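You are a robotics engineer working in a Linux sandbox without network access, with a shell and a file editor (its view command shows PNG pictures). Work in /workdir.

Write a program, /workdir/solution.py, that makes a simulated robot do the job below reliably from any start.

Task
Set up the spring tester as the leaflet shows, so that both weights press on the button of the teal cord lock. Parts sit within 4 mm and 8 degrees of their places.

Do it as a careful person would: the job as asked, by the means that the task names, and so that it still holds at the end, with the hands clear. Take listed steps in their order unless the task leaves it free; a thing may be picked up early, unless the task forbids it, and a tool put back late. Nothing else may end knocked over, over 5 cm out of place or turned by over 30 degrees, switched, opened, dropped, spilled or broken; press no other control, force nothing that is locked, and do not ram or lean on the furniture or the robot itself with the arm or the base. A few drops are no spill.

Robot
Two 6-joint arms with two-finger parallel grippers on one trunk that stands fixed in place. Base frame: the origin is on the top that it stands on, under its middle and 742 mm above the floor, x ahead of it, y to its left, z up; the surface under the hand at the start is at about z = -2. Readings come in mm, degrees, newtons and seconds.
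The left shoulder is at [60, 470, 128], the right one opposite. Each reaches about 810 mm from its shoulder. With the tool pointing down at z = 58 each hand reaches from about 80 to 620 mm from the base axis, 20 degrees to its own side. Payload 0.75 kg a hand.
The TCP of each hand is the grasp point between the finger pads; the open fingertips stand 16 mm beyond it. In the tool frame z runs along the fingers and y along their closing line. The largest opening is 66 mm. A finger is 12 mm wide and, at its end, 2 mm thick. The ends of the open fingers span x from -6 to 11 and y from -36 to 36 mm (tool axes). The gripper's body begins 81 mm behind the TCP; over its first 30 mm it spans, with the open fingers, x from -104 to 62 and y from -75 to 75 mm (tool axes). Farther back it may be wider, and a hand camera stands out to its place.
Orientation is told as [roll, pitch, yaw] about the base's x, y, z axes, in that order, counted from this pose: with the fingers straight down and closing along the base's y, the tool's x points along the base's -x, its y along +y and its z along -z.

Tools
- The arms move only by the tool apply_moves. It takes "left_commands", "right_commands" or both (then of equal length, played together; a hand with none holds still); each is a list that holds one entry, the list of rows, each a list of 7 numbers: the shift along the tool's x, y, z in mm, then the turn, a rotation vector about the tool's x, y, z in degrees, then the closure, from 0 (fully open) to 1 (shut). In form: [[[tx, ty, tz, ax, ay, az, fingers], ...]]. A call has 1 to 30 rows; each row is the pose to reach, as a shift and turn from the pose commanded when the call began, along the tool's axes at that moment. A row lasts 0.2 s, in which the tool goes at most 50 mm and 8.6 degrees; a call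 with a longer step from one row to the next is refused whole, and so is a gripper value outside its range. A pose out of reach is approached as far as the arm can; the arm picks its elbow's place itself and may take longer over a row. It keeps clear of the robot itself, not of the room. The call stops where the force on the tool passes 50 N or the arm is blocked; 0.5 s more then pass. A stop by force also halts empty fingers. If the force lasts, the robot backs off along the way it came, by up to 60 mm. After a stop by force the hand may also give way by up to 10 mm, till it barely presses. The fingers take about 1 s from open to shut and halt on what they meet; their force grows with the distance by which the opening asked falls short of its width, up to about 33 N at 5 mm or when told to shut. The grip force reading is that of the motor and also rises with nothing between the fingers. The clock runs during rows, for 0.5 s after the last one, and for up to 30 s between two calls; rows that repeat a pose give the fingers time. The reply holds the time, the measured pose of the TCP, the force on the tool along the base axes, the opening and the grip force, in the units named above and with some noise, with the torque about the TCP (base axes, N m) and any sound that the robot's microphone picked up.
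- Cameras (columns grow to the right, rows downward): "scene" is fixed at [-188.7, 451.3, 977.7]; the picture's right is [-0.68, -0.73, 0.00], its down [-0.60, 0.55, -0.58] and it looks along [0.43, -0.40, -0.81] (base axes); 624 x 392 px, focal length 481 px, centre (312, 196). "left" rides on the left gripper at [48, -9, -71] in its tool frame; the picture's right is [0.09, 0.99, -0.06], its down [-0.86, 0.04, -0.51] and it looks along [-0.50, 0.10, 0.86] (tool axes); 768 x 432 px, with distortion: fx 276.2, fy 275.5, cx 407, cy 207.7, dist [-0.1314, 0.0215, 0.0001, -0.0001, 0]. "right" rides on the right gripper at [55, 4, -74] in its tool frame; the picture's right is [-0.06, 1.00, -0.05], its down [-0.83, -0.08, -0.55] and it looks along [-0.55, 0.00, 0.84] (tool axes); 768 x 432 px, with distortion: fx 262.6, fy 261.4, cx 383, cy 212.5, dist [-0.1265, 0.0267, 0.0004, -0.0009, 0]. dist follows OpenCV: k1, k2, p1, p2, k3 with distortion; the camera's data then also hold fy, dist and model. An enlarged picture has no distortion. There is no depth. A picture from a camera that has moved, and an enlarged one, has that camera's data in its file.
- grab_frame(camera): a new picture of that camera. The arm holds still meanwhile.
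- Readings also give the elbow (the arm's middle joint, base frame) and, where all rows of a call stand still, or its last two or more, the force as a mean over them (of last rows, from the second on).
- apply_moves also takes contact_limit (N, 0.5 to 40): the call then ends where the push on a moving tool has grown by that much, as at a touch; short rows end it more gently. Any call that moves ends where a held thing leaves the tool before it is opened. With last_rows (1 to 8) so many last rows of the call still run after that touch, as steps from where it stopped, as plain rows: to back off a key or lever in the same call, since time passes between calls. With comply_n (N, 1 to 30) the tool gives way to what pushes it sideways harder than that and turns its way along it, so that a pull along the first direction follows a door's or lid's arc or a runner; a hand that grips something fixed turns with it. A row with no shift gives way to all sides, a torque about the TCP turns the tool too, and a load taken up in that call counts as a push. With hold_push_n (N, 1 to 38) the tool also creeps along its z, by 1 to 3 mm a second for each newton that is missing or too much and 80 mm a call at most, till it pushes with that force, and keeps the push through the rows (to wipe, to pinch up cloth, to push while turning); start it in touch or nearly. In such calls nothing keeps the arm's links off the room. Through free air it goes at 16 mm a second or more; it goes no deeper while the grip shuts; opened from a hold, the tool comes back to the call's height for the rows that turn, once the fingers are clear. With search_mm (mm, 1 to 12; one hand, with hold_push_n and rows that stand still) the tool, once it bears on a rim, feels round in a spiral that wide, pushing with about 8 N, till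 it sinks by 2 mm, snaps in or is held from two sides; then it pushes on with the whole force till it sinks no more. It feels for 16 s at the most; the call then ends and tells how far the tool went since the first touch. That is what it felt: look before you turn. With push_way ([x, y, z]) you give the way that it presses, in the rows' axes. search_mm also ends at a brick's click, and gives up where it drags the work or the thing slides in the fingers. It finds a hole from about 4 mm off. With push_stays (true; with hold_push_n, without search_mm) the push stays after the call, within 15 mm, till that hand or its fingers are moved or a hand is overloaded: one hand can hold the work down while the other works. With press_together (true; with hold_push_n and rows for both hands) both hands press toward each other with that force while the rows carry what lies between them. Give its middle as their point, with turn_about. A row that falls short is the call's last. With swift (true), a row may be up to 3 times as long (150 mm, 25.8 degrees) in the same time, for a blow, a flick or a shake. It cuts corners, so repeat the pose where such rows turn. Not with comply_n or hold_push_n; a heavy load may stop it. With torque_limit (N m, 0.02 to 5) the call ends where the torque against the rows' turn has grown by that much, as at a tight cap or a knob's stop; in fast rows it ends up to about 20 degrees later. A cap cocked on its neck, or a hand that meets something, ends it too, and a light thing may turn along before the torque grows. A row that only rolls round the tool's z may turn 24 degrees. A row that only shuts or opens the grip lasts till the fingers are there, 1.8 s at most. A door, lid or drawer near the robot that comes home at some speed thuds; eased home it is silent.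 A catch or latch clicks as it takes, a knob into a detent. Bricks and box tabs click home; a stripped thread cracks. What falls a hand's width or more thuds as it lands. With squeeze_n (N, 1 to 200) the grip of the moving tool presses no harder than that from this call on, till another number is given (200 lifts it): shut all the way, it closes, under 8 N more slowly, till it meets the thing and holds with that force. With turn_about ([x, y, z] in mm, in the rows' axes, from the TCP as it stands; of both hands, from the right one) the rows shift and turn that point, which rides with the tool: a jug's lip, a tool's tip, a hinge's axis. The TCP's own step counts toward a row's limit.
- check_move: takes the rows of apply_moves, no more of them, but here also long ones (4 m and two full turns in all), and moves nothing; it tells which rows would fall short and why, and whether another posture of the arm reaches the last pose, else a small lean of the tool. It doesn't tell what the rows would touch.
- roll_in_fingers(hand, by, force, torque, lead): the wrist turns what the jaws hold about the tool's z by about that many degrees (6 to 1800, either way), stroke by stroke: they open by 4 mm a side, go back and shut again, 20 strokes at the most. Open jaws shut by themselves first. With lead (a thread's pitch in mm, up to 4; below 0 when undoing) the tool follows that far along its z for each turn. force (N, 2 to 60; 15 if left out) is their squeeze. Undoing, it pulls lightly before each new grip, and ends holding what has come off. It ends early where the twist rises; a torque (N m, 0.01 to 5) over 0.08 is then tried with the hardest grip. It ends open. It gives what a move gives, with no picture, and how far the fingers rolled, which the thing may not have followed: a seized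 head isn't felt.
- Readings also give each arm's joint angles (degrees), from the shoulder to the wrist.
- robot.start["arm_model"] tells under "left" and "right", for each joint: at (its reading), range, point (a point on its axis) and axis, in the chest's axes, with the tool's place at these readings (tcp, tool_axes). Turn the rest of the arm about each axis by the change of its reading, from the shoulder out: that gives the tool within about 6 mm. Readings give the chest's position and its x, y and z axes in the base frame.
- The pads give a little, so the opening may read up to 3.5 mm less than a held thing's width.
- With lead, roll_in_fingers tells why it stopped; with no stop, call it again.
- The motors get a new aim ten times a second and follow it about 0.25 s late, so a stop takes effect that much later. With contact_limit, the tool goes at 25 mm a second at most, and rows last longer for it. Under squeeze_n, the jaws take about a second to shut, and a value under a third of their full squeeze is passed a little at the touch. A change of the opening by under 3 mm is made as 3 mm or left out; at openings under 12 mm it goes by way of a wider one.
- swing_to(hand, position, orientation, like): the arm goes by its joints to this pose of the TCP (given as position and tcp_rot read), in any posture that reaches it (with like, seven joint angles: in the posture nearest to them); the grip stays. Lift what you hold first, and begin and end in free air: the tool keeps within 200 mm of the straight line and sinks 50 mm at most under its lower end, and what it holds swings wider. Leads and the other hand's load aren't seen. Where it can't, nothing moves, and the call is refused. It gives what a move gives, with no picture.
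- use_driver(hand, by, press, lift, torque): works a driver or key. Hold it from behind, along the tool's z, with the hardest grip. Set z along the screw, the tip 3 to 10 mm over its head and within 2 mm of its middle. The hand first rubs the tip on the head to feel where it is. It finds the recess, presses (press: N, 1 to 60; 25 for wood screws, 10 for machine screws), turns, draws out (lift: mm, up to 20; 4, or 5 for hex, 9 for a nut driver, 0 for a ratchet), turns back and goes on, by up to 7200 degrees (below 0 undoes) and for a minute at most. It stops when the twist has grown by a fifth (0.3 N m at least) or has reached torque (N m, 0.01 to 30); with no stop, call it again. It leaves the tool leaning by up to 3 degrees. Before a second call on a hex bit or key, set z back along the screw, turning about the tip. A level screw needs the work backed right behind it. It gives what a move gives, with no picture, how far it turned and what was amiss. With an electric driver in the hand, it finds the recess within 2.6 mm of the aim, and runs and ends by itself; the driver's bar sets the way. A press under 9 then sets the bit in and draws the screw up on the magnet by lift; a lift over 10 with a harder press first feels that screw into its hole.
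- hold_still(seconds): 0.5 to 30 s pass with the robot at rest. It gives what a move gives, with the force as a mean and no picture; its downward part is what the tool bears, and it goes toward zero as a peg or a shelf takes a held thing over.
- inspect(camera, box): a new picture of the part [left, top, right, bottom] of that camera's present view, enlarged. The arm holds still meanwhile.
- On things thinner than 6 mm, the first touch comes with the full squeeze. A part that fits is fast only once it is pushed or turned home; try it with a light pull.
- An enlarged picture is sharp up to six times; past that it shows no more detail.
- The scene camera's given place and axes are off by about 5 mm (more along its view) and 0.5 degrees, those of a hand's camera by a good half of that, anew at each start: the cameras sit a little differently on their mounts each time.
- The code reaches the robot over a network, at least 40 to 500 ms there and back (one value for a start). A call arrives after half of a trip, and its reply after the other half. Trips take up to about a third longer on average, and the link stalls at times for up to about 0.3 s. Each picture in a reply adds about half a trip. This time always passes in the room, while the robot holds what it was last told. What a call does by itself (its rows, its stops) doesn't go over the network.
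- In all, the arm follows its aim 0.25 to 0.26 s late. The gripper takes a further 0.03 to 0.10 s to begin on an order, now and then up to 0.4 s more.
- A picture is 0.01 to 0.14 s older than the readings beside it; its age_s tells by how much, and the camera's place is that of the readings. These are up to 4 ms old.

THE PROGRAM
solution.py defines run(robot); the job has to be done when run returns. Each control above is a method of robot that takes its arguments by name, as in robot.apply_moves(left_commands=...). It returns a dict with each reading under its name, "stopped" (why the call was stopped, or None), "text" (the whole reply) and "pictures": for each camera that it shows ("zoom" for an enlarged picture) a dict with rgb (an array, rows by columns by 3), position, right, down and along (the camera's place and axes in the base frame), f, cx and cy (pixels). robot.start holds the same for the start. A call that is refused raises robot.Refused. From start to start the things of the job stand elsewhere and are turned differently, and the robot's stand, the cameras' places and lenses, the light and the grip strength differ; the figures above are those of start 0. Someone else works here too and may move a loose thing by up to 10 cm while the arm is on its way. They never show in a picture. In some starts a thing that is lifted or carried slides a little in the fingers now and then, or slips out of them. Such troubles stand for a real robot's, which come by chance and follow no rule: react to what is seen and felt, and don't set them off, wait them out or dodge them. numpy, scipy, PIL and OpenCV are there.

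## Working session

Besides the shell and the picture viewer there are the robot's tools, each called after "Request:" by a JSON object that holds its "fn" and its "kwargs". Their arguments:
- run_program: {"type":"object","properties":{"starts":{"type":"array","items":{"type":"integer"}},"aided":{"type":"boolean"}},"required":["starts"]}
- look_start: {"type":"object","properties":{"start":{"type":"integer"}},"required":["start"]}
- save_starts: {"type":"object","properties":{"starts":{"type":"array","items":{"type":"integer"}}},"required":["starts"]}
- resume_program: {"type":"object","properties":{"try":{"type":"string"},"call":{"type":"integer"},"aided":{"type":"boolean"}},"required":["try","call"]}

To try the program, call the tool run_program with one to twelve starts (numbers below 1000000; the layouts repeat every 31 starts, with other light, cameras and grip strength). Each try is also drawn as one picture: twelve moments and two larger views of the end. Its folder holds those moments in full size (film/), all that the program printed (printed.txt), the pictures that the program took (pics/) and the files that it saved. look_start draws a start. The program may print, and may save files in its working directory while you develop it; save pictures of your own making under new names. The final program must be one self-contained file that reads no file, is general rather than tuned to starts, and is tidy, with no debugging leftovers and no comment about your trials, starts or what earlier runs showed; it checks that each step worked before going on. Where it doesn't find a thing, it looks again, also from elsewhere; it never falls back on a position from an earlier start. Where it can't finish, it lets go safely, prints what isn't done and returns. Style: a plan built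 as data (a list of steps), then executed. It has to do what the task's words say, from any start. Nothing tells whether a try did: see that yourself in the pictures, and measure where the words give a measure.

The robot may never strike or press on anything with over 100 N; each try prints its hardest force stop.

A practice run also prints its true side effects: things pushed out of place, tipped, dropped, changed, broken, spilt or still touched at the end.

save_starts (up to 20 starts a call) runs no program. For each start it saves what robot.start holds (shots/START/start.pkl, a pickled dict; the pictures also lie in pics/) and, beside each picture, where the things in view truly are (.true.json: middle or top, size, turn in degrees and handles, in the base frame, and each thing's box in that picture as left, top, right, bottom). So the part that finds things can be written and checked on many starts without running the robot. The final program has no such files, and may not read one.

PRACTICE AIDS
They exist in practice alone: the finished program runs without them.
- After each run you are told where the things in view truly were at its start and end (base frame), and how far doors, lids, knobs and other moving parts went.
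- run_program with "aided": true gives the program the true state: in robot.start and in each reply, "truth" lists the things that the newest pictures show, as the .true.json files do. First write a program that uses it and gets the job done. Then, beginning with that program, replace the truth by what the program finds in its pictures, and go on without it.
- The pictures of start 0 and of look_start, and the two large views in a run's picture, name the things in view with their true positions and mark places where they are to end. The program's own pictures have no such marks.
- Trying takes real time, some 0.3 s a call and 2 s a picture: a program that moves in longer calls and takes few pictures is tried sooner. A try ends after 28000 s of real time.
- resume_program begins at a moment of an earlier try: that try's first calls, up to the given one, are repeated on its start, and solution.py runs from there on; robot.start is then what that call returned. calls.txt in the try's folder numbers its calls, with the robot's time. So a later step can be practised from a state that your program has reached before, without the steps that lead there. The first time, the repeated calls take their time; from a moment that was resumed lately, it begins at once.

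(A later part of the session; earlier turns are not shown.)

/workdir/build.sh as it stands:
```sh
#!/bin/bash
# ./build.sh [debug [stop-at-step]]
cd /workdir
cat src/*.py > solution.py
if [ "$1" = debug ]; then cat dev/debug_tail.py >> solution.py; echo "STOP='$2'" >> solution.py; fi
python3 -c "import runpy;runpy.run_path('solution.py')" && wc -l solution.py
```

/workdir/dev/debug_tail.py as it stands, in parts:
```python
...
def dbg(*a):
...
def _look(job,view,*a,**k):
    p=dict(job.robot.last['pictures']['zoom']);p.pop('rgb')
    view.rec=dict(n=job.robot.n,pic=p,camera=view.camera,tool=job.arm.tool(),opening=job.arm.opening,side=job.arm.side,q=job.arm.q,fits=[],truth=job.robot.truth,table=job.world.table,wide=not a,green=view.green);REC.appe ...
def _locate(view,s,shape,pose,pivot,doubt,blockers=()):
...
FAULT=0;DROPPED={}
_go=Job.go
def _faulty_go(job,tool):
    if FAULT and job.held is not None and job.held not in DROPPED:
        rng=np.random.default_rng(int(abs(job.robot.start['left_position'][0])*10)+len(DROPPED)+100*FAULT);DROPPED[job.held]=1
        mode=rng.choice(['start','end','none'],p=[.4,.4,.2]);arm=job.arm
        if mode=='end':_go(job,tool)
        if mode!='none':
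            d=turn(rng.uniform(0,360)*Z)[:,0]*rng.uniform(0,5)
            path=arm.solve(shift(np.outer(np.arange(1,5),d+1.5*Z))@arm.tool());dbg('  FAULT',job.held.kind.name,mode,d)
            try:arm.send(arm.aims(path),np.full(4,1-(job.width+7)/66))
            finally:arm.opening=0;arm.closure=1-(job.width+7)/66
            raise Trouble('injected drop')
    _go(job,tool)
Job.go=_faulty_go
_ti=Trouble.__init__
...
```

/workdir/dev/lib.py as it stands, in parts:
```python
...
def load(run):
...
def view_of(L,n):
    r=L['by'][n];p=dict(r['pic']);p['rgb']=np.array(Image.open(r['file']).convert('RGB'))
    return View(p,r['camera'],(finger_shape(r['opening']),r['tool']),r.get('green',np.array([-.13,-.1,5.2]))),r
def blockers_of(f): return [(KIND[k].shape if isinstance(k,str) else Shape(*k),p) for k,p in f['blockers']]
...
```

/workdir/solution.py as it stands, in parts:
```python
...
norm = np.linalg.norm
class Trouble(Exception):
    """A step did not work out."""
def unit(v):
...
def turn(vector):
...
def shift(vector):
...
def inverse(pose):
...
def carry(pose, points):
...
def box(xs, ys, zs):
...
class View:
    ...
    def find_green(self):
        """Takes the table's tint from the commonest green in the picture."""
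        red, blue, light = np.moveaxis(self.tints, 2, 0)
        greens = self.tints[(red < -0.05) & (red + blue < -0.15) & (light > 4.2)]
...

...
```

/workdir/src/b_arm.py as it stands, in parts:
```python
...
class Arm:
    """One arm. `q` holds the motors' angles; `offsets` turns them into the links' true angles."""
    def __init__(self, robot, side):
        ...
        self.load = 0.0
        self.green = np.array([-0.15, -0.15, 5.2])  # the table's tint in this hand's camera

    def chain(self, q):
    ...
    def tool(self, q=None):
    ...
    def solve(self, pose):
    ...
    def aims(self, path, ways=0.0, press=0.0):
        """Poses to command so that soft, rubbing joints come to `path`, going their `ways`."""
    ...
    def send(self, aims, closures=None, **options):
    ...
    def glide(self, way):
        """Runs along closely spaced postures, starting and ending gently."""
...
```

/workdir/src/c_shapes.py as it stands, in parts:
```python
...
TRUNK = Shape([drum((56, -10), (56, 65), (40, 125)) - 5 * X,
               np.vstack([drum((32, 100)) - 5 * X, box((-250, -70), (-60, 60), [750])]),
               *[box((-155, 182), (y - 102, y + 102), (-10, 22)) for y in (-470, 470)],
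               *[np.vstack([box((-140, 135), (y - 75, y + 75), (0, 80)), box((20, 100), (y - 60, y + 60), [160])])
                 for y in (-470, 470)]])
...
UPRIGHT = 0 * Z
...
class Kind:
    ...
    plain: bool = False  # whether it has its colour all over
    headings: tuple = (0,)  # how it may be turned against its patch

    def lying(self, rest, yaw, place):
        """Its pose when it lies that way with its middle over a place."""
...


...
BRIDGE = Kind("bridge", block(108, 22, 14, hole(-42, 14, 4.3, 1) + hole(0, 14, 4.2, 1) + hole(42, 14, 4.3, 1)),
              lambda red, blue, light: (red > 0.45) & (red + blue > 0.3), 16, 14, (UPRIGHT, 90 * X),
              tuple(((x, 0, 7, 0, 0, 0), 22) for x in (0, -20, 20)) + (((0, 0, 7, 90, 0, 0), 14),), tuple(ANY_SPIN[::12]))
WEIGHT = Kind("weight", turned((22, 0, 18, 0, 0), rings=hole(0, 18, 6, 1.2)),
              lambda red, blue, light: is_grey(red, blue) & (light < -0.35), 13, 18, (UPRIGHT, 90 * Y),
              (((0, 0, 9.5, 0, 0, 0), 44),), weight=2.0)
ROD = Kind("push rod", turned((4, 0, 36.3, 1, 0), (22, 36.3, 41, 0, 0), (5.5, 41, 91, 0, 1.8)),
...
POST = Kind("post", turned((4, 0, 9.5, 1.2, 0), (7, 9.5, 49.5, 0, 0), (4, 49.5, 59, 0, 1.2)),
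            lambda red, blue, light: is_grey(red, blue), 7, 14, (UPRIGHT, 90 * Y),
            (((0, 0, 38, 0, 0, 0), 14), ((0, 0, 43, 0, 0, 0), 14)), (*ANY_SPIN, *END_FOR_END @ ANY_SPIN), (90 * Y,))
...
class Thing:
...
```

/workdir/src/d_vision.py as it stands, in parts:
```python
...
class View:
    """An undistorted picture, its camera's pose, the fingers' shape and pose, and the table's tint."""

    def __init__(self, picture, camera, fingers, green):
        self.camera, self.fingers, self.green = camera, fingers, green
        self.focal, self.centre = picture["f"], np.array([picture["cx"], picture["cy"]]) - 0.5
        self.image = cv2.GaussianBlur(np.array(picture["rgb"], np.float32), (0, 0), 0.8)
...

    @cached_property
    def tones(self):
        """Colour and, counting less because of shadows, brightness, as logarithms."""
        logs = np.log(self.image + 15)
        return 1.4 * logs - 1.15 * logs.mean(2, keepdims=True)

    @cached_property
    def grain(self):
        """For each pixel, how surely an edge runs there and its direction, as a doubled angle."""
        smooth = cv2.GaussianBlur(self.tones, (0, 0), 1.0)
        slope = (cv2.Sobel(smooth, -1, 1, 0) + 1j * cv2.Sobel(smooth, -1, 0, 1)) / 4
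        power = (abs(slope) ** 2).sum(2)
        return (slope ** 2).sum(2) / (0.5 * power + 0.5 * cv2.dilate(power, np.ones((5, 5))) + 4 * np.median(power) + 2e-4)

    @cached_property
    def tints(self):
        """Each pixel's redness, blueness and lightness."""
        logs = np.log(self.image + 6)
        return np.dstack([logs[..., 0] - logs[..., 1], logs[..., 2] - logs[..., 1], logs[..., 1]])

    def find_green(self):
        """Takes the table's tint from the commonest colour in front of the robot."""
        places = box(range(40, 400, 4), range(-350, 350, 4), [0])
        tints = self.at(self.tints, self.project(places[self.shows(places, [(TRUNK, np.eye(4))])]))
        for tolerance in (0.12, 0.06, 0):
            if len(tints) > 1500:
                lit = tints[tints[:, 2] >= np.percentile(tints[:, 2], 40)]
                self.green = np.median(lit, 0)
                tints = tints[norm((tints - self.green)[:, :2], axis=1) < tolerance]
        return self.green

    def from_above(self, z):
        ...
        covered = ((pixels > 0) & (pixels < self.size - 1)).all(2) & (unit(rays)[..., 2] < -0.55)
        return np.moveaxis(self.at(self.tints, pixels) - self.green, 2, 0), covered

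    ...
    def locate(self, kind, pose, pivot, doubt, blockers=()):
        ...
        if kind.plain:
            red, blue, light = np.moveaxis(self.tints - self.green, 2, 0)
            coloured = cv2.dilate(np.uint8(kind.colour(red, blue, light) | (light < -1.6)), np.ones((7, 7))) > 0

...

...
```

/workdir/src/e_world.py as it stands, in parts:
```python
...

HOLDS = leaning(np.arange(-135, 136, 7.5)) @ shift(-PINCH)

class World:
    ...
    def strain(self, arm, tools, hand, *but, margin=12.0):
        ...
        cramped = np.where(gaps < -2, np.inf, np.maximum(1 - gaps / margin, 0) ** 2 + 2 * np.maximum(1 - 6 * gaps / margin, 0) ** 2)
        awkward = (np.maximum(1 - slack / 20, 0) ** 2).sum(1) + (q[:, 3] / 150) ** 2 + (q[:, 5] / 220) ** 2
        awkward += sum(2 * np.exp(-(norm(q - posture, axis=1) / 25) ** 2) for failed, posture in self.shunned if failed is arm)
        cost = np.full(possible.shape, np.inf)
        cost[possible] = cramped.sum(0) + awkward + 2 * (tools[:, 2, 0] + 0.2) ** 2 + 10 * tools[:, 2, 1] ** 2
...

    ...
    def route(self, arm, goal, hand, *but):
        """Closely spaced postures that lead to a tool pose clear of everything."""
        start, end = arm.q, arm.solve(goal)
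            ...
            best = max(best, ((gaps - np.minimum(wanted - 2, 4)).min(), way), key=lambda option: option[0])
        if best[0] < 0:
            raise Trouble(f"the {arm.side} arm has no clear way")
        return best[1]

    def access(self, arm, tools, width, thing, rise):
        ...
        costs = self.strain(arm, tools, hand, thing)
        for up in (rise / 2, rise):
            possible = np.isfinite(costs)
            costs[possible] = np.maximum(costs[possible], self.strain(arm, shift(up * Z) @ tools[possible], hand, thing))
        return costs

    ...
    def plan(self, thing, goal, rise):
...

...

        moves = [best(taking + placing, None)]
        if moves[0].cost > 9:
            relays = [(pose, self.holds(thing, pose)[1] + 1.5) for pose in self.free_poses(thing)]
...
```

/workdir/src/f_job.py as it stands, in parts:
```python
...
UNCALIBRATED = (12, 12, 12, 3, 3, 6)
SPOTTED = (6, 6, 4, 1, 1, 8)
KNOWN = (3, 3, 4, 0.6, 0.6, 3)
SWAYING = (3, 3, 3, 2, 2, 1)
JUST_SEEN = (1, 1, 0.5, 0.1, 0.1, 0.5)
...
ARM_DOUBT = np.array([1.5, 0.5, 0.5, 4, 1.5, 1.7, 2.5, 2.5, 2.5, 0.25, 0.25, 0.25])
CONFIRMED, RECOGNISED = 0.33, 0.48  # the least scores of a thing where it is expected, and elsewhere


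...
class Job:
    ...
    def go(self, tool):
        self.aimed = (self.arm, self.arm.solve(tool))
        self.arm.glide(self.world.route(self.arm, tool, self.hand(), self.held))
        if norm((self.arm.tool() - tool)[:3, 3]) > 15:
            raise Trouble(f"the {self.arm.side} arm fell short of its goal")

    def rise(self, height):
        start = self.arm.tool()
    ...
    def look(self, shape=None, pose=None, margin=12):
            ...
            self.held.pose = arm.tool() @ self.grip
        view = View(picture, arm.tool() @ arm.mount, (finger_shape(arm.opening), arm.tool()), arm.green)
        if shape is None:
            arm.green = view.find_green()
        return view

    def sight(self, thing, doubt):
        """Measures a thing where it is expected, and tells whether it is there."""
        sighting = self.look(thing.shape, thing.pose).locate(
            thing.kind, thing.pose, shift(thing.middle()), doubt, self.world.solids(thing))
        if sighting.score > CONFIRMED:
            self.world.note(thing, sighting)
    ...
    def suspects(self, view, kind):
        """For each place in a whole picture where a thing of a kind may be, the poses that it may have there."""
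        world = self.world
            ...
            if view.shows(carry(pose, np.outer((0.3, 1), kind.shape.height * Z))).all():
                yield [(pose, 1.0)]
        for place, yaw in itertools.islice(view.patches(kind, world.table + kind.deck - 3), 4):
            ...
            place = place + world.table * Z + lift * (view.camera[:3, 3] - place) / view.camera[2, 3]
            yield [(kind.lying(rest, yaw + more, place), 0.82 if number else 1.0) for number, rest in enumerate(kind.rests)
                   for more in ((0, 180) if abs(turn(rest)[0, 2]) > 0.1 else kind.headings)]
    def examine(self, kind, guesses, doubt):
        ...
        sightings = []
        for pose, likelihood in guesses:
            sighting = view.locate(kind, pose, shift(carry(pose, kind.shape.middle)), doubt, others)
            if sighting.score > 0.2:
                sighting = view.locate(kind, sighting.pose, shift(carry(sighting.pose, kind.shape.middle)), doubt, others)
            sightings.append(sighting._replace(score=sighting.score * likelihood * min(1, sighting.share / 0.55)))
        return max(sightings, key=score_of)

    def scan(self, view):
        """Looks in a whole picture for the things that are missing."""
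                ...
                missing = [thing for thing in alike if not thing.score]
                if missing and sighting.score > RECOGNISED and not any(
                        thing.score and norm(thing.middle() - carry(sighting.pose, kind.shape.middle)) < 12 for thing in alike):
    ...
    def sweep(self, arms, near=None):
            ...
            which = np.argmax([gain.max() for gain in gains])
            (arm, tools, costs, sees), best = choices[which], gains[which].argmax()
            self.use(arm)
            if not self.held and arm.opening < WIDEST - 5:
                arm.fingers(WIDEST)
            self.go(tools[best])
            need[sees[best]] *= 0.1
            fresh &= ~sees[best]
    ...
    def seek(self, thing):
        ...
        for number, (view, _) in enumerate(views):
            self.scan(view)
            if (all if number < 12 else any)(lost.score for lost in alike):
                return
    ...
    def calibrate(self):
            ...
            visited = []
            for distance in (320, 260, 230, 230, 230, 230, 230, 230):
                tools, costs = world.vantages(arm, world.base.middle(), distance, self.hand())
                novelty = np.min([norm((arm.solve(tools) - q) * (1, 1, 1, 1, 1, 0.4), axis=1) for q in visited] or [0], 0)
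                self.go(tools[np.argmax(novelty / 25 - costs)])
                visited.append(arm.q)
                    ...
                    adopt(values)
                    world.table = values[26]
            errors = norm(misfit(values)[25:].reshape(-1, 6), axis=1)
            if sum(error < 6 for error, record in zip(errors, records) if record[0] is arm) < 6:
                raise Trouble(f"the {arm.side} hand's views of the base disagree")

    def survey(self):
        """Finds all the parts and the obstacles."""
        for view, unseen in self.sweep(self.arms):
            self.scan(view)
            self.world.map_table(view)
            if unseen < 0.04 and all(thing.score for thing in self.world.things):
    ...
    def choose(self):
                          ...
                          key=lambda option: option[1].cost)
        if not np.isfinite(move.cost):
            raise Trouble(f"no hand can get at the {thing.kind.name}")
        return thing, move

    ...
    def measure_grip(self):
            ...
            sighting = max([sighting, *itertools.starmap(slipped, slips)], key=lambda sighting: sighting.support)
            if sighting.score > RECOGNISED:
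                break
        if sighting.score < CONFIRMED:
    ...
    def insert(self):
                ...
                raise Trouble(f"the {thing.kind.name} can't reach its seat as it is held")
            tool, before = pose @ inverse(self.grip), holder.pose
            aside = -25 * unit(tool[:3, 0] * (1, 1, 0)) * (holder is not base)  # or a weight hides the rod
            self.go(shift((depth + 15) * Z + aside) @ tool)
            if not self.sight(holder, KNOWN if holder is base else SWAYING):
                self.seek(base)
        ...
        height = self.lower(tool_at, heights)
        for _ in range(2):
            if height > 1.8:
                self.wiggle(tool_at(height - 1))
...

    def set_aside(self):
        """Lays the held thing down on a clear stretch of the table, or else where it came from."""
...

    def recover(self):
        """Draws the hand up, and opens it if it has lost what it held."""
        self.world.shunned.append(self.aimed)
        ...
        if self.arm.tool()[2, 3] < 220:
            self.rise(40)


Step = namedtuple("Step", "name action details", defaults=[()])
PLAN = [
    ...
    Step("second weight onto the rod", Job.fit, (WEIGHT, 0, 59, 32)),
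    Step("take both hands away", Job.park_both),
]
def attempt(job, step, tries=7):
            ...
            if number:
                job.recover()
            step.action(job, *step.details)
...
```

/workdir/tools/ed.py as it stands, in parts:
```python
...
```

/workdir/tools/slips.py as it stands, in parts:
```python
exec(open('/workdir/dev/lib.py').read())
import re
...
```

```bash
cd /workdir && cat > /tmp/e.py <<'EOF'
exec(open('/workdir/tools/ed.py').read())
ed('src/b_arm.py','''        self.green = np.array([-0.15, -0.15, 5.2])  # the table's tint in this hand's camera
''','''        self.greens = []  # the table's colour in the pictures of this hand's camera
''')
ed('src/d_vision.py','''    """An undistorted picture, its camera's pose, the fingers' shape and pose, and the table's tint."""

    def __init__(self, picture, camera, fingers, green):
        self.camera, self.fingers, self.green = camera, fingers, green
''','''    """An undistorted picture, its camera's pose, the fingers' shape and pose, and samples of the table's colour."""

    def __init__(self, picture, camera, fingers, greens):
        self.camera, self.fingers, self.greens = camera, fingers, greens
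''',
'''    def tints(self):
        """Each pixel's redness, blueness and lightness."""
''','''    def colours(self):
        """Each pixel's redness, blueness and lightness."""
''',
'''    def find_green(self):
        """Takes the table's tint from the commonest colour in front of the robot."""
        places = box(range(40, 400, 4), range(-350, 350, 4), [0])
        tints = self.at(self.tints, self.project(places[self.shows(places, [(TRUNK, np.eye(4))])]))
        for tolerance in (0.12, 0.06, 0):
            if len(tints) > 1500:
                lit = tints[tints[:, 2] >= np.percentile(tints[:, 2], 40)]
                self.green = np.median(lit, 0)
                tints = tints[norm((tints - self.green)[:, :2], axis=1) < tolerance]
        return self.green
''','''    @cached_property
    def tints(self):
        """The colours against the table's. Where green alone is burnt out, red tells how much of it is missing."""
        tints = self.colours - np.median(self.greens or [(-0.15, -0.15, 5.2)], 0)
        burnt = (self.image[..., 1:2] > 250) & (self.image[..., :1] < 249)
        return tints + burnt * np.maximum(tints[..., :1], 0) * (-1, -1, 1)

    def sample_green(self):
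        """Takes the commonest colour in front of the robot for the table's."""
        places = box(range(40, 400, 4), range(-350, 350, 4), [0])
        colours = self.at(self.colours, self.project(places[self.shows(places, [(TRUNK, np.eye(4))])]))
        colours = colours[(colours[:, 2] > 4.2) & (colours[:, 2] < 5.54)]
        for tolerance in (0.12, 0.06):
            if len(colours) > 1000:
                colours = colours[norm((colours - np.median(colours, 0))[:, :2], axis=1) < tolerance]
        if len(colours) > 1000:
            self.greens.append((*np.median(colours[:, :2], 0), np.percentile(colours[:, 2], 70)))
''',
'''self.at(self.tints, pixels) - self.green, 2, 0)''','''self.at(self.tints, pixels), 2, 0)''',
'''np.moveaxis(self.tints - self.green, 2, 0)''','''np.moveaxis(self.tints, 2, 0)''')
ed('src/c_shapes.py','''    headings: tuple = (0,)  # how it may be turned against its patch
''','''    headings: tuple = (0,)  # how it may be turned against its patch
    aside: float = 0.0  # how far it is held off its seat for the camera to see past it
''',
'''16, 14, (UPRIGHT, 90 * X),
              tuple(((x, 0, 7, 0, 0, 0), 22) for x in (0, -20, 20)) + (((0, 0, 7, 90, 0, 0), 14),), tuple(ANY_SPIN[::12]))''',
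'''16, 14, (UPRIGHT, 90 * X, 14 * Y),
              tuple(((x, 0, 7, roll, 0, 0), width) for roll, width in ((0, 22), (90, 14)) for x in (0, -22, 22, -44, 44)),
              tuple(ANY_SPIN[::12]), (UPRIGHT, 40 * X))''',
'''(((0, 0, 9.5, 0, 0, 0), 44),), weight=2.0)''','''(((0, 0, 9.5, 0, 0, 0), 44),), weight=2.0, aside=25.0)''',
'''7, 14, (UPRIGHT, 90 * Y),''','''7, 14, (UPRIGHT, 90 * Y, 65 * Y),''')
ed('src/e_world.py','''HOLDS = leaning(''','''def aloft(tools, rise, kind):
    """Tool poses that much higher, from which the camera sees past a held thing."""
    return shift(rise * Z - kind.aside * unit(tools[..., :3, 0] * (1, 1, 0))) @ tools


HOLDS = leaning(''',
'''        awkward = (np.maximum(1 - slack / 20, 0) ** 2).sum(1) + (q[:, 3] / 150) ** 2 + (q[:, 5] / 220) ** 2
''','''        awkward = (np.maximum(1 - slack / 20, 0) ** 2).sum(1) + (q[:, 3] / 150) ** 2 + (q[:, 5] / 220) ** 2
        awkward += (np.maximum(38 - q[:, 2], 0) / 10) ** 2  # a stretched arm aims badly
''',
'''        for up in (rise / 2, rise):
            possible = np.isfinite(costs)
            costs[possible] = np.maximum(costs[possible], self.strain(arm, shift(up * Z) @ tools[possible], hand, thing))
''','''        for higher in (shift(rise / 2 * Z) @ tools, shift(rise * Z) @ tools, aloft(tools, rise, thing.kind)):
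            possible = np.isfinite(costs)
            costs[possible] = np.maximum(costs[possible], self.strain(arm, higher[possible], hand, thing))
''',
'''        if moves[0].cost > 9:''','''        if moves[0].cost > 6:''')
ed('src/f_job.py','''SPOTTED = (6, 6, 4, 1, 1, 8)
''','''SPOTTED = (6, 6, 4, 1, 1, 8)
FALLEN = (6, 6, 5, 4, 4, 8)
''',
'''CONFIRMED, RECOGNISED = 0.33, 0.48  # the least scores of a thing where it is expected, and elsewhere
''','''# The least scores of a thing: where it is expected, after a long search, and at first sight.
CONFIRMED, LIKELY, SURE = 0.33, 0.48, 0.58
''',
'''    def rise(self, height):''','''    def visit(self, tools, merits):
        """Goes to the best of some tool poses that there is a clear way to, and tells which it is."""
        for best in np.argsort(-merits)[:8]:
            if self.world.route(self.arm, tools[best], self.hand(), self.held) is not None:
                break
        self.go(tools[best])
        return best

    def rise(self, height):''',
'''        self.arm.glide(self.world.route(self.arm, tool, self.hand(), self.held))
''','''        way = self.world.route(self.arm, tool, self.hand(), self.held)
        if way is None:
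            raise Trouble(f"the {self.arm.side} arm has no clear way")
        self.arm.glide(way)
''',
'''arm.tool()), arm.green)
        if shape is None:
            arm.green = view.find_green()
''','''arm.tool()), arm.greens)
        if shape is None:
            view.sample_green()
''',
'''        sighting = self.look(thing.shape, thing.pose).locate(
            thing.kind, thing.pose, shift(thing.middle()), doubt, self.world.solids(thing))
''','''        view, sightings = self.look(thing.shape, thing.pose), []
        for farther in np.outer((0, -1, 1), doubt[2] * unit(thing.middle() - view.camera[:3, 3])):
            sightings.append(view.locate(thing.kind, shift(farther) @ thing.pose, shift(thing.middle()), doubt, self.world.solids(thing)))
            if sightings[0].score > SURE:
                break
        sighting = max(sightings, key=score_of)
''',
'''                yield [(pose, 1.0)]''','''                yield [(pose, False)]''',
'''place), 0.82 if number else 1.0) for number''','''place), number > 0) for number''',
'''the poses that it may have there."""''','''its possible poses, marked if fallen."""''',
'''        for pose, likelihood in guesses:
            sighting = view.locate(kind, pose, shift(carry(pose, kind.shape.middle)), doubt, others)
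            if sighting.score > 0.2:
                sighting = view.locate(kind, sighting.pose, shift(carry(sighting.pose, kind.shape.middle)), doubt, others)
            sightings.append(sighting._replace(score=sighting.score * likelihood * min(1, sighting.share / 0.55)))
''','''        for pose, fallen in guesses:
            for _ in range(3):
                sighting = view.locate(kind, pose, shift(carry(pose, kind.shape.middle)), FALLEN if fallen else doubt, others)
                pose = sighting.pose
                if sighting.score < 0.15:
                    break
            score = sighting.score * (0.85 if fallen else 1) * min(1, sighting.share / 0.55) + 0.12 * kind.plain
            sightings.append(sighting._replace(score=score))
''',
'''    def scan(self, view):''','''    def scan(self, view, least):''',
'''sighting.score > RECOGNISED and not any(''','''sighting.score > least and not any(''',
'''            (arm, tools, costs, sees), best = choices[which], gains[which].argmax()
''','''            arm, tools, costs, sees = choices[which]
''',
'''            self.go(tools[best])
            need''','''            best = self.visit(tools, gains[which])
            need''',
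'''            self.scan(view)
            if (all''','''            self.scan(view, SURE if number < 3 else LIKELY)
            if (all''',
'''            for distance in (320, 260, 230, 230, 230, 230, 230, 230):''','''            for distance in (320, 260, *[230] * 12):''',
'''                self.go(tools[np.argmax(novelty / 25 - costs)])''','''                self.visit(tools, novelty / 25 - costs)''',
'''                    world.table = values[26]
            errors = norm(misfit(values)[25:].reshape(-1, 6), axis=1)
            if sum(error < 6 for error, record in zip(errors, records) if record[0] is arm) < 6:
                raise''','''                    world.table = values[26]
                    errors = norm(misfit(values)[25:].reshape(-1, 6), axis=1)
                    if sum(error < 6 for error, record in zip(errors, records) if record[0] is arm) >= 8:
                        break
            else:
                raise''',
'''        for view, unseen in self.sweep(self.arms):
            self.scan(view)
''','''        for number, (view, unseen) in enumerate(self.sweep(self.arms)):
            self.scan(view, SURE if number < 12 else LIKELY)
''',
'''        if not np.isfinite(move.cost):
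            raise''','''        if not np.isfinite(move.cost):
            thing.score = 0.0
            raise''',
'''            if sighting.score > RECOGNISED:
                break''','''            if sighting.score > LIKELY:
                break''',
'''            tool, before = pose @ inverse(self.grip), holder.pose
            aside = -25 * unit(tool[:3, 0] * (1, 1, 0)) * (holder is not base)  # or a weight hides the rod
            self.go(shift((depth + 15) * Z + aside) @ tool)
''','''            before = holder.pose
            self.go(aloft(pose @ inverse(self.grip), depth + 15, thing.kind))
''',
'''    def set_aside(self):''','''    def check_tester(self):
        """Looks in under the bridge: the cord lock has to be there, with the loaded rod standing on its button."""
        world, base, rod = self.world, self.world.base, self.world.rod
        lock = carry(base.pose, box((-2, 0, 2), (-2, 0, 2), range(33, 42)))
        tools, costs = world.vantages(self.arm, lock[-1], 230, self.hand())
        across = unit((tools @ self.arm.mount)[:, :3, 3] - lock[-1]) @ base.pose[:3, 1]
        self.visit(tools, 30 * abs(across) - costs)
        if not (self.sight(base, KNOWN) and self.sight(rod, SEATED)) or abs(rod.seat[2, 3] - 42) > 3.5:
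            raise Trouble("the loaded rod is not seen at the button's height")
        view = self.look(base.shape, base.pose)
        if LOCK.colour(*view.at(view.tints, view.project(lock)).T).mean() < 0.15:
            raise Trouble("the cord lock is not seen under the rod")

    def set_aside(self):''',
'''    def recover(self):
        """Draws the hand up, and opens it if it has lost what it held."""''','''    def recover(self, failures):
        """Draws the hand up. It opens if it has lost what it held, and gives up a hold that keeps failing."""''',
'''            self.rise(40)
''','''            self.rise(40)
        if self.held and failures % 3 == 0:
            self.set_aside()
''',
'''    Step("take both hands away"''','''    Step("check the tester from the side", Job.check_tester),
    Step("take both hands away"''',
'''job.recover()''','''job.recover(number)''')
ed('src/e_world.py','''        """Closely spaced postures that lead to a tool pose clear of everything."""''','''        """Closely spaced postures that lead to a tool pose clear of everything, or None."""''',
'''        if best[0] < 0:
            raise Trouble(f"the {arm.side} arm has no clear way")
        return best[1]''','''        return best[1] if best[0] >= 0 else None''')
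ed('dev/debug_tail.py','green=view.green)','greens=list(view.greens))',
'''def _faulty_go(job,tool):
    if FAULT and job.held is not None and job.held not in DROPPED:
        rng=np.random.default_rng(int(abs(job.robot.start['left_position'][0])*10)+len(DROPPED)+100*FAULT);DROPPED[job.held]=1
        mode=rng.choice(['start','end','none'],p=[.4,.4,.2]);arm=job.arm
        if mode=='end':_go(job,tool)
        if mode!='none':
            d=turn(rng.uniform(0,360)*Z)[:,0]*rng.uniform(0,5)
            path=arm.solve(shift(np.outer(np.arange(1,5),d+1.5*Z))@arm.tool());dbg('  FAULT',job.held.kind.name,mode,d)
            try:arm.send(arm.aims(path),np.full(4,1-(job.width+7)/66))
            finally:arm.opening=0;arm.closure=1-(job.width+7)/66
            raise Trouble('injected drop')
    _go(job,tool)
Job.go=_faulty_go''','''_follow=Arm.follow;_glide=Arm.glide;FAULTY=()
def _faulty_glide(arm,way):
    job=JOB[0]
    if FAULT and job.held is not None and job.held not in DROPPED and (not FAULTY or job.held.kind.name in FAULTY):
        rng=np.random.default_rng(int(abs(job.robot.start['left_position'][0])*10)+len(DROPPED)+100*FAULT);DROPPED[job.held]=1
        def follow(path,**k):
            n=rng.integers(2,len(path));p=np.vstack([path,path[-1],path[-1]])[:n+3];c=np.where(np.arange(len(p))<n-1,1,1-(job.width+7)/66)
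            dbg('  FAULT',job.held.kind.name,n,len(path),arm.tool(path[n])[:3,3].round())
            try:arm.send(arm.aims(p),c)
            finally:arm.opening=0;arm.closure=c[-1]
            raise Trouble('injected drop')
        arm.follow=follow
        try:_glide(arm,way)
        finally:del arm.follow
    _glide(arm,way)
Arm.glide=_faulty_glide''','_go=Job.go\n','')
ed('dev/lib.py',"r.get('green',np.array([-.13,-.1,5.2]))","r['greens'] if 'greens' in r else [r['green']]")
EOF
python3 /tmp/e.py && ./build.sh debug && grep -n "RECOGNISED\|\.green\b" solution.py; python3 -m pyflakes solution.py 2>&1 | head
```

```text
1480 solution.py
python3.13: No module named pyflakes
```

```bash
cd /workdir && python3 - <<'EOF'
exec(open('/workdir/tools/ed.py').read())
ed('src/f_job.py','''            for _ in range(3):
                sighting = view.locate''','''            for _ in range(2):
                sighting = view.locate''')
EOF
./build.sh debug; cat > /tmp/a.py <<'EOF'
exec(open('/workdir/dev/lib.py').read())
for s in (16,18,13,14):
    L=load(f'016_start{s}');out=str(s)
    for side in('left','right'):
        G=[];T=[]
        for r in [r for r in L['rec'] if r['wide'] and r['side']==side][:12]:
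            v,_=view_of(L,r['n']);v.greens=G;v.sample_green()
            pl=box(range(100,350,4),range(-300,300,4),[0]);t=v.at(v.tints,v.project(pl[v.shows(pl)]));T.append(is_table(t[:,0],t[:,1]).mean())
        G=np.array(G);out+=f' | {np.median(G,0)} first {G[0]} n {len(G)} table {np.percentile(T,(0,50))}'
    print(' '.join(out.split()))
EOF
python3 /tmp/a.py 2>&1 | grep -v Warn
cat > tools/verdict.py <<'EOF'
# last true places seen in an aided debug run -> does the tester stand right?
import sys,glob,pickle,numpy as np
for pat in sys.argv[1:]:
  for d in sorted(glob.glob(f'/workdir/runs/{pat}*'),key=lambda d:int(d.split('start')[1])):
    L=pickle.load(open(d+'/log.pkl','rb'));t=L['rec'][-1]['truth'] or []
    b=[x for x in t if x['name']=='tester base']
    if not b:print(d.split('/')[-1],'no base');continue
    b=np.array(b[0]['centre'])
    print(d.split('/')[-1],*[f"{x['name'].split()[-1]} {np.hypot(*(x['centre']-b)[:2]):.0f}/{(x['centre']-b)[2]:.0f}"+(f" ={x['now']}" if 'now' in x else '') for x in t if np.hypot(*(x['centre']-b)[:2])<70 and 'base' not in x['name']])
EOF
```

```text
1480 solution.py
  pl=box(range(100,350,4),range(-300,300,4),[0]);t=v.at(v.tints,v.project(pl[v.shows(pl)]));T.append(is_table(t[:,0],t[:,1]).mean())
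  ret = ret.dtype.type(ret / rcount)
16 | [-0.15 -0.11 5.48] first [-0.15 -0.12 5.49] n 10 table [0.4 0.8] | [-0.13 -0.13 5.28] first [-0.13 -0.13 5.21] n 12 table [0.68 0.8 ]
18 | [-0.05 -0.06 5.08] first [-0.04 -0.06 5.09] n 12 table [0.74 0.81] | [-0.03 -0.06 5.16] first [-0.04 -0.06 5.1 ] n 12 table [0.78 0.83]
13 | [-0.18 -0.17 5.36] first [-0.18 -0.17 5.34] n 10 table [nan nan] | [-0.13 -0.18 5.48] first [-0.13 -0.19 5.45] n 12 table [0.61 0.65]
14 | [-0.21 -0.23 5.22] first [-0.2 -0.23 5.17] n 12 table [0.73 0.82] | [-0.2 -0.24 5.21] first [-0.2 -0.24 5.33] n 12 table [0.66 0.71]
```

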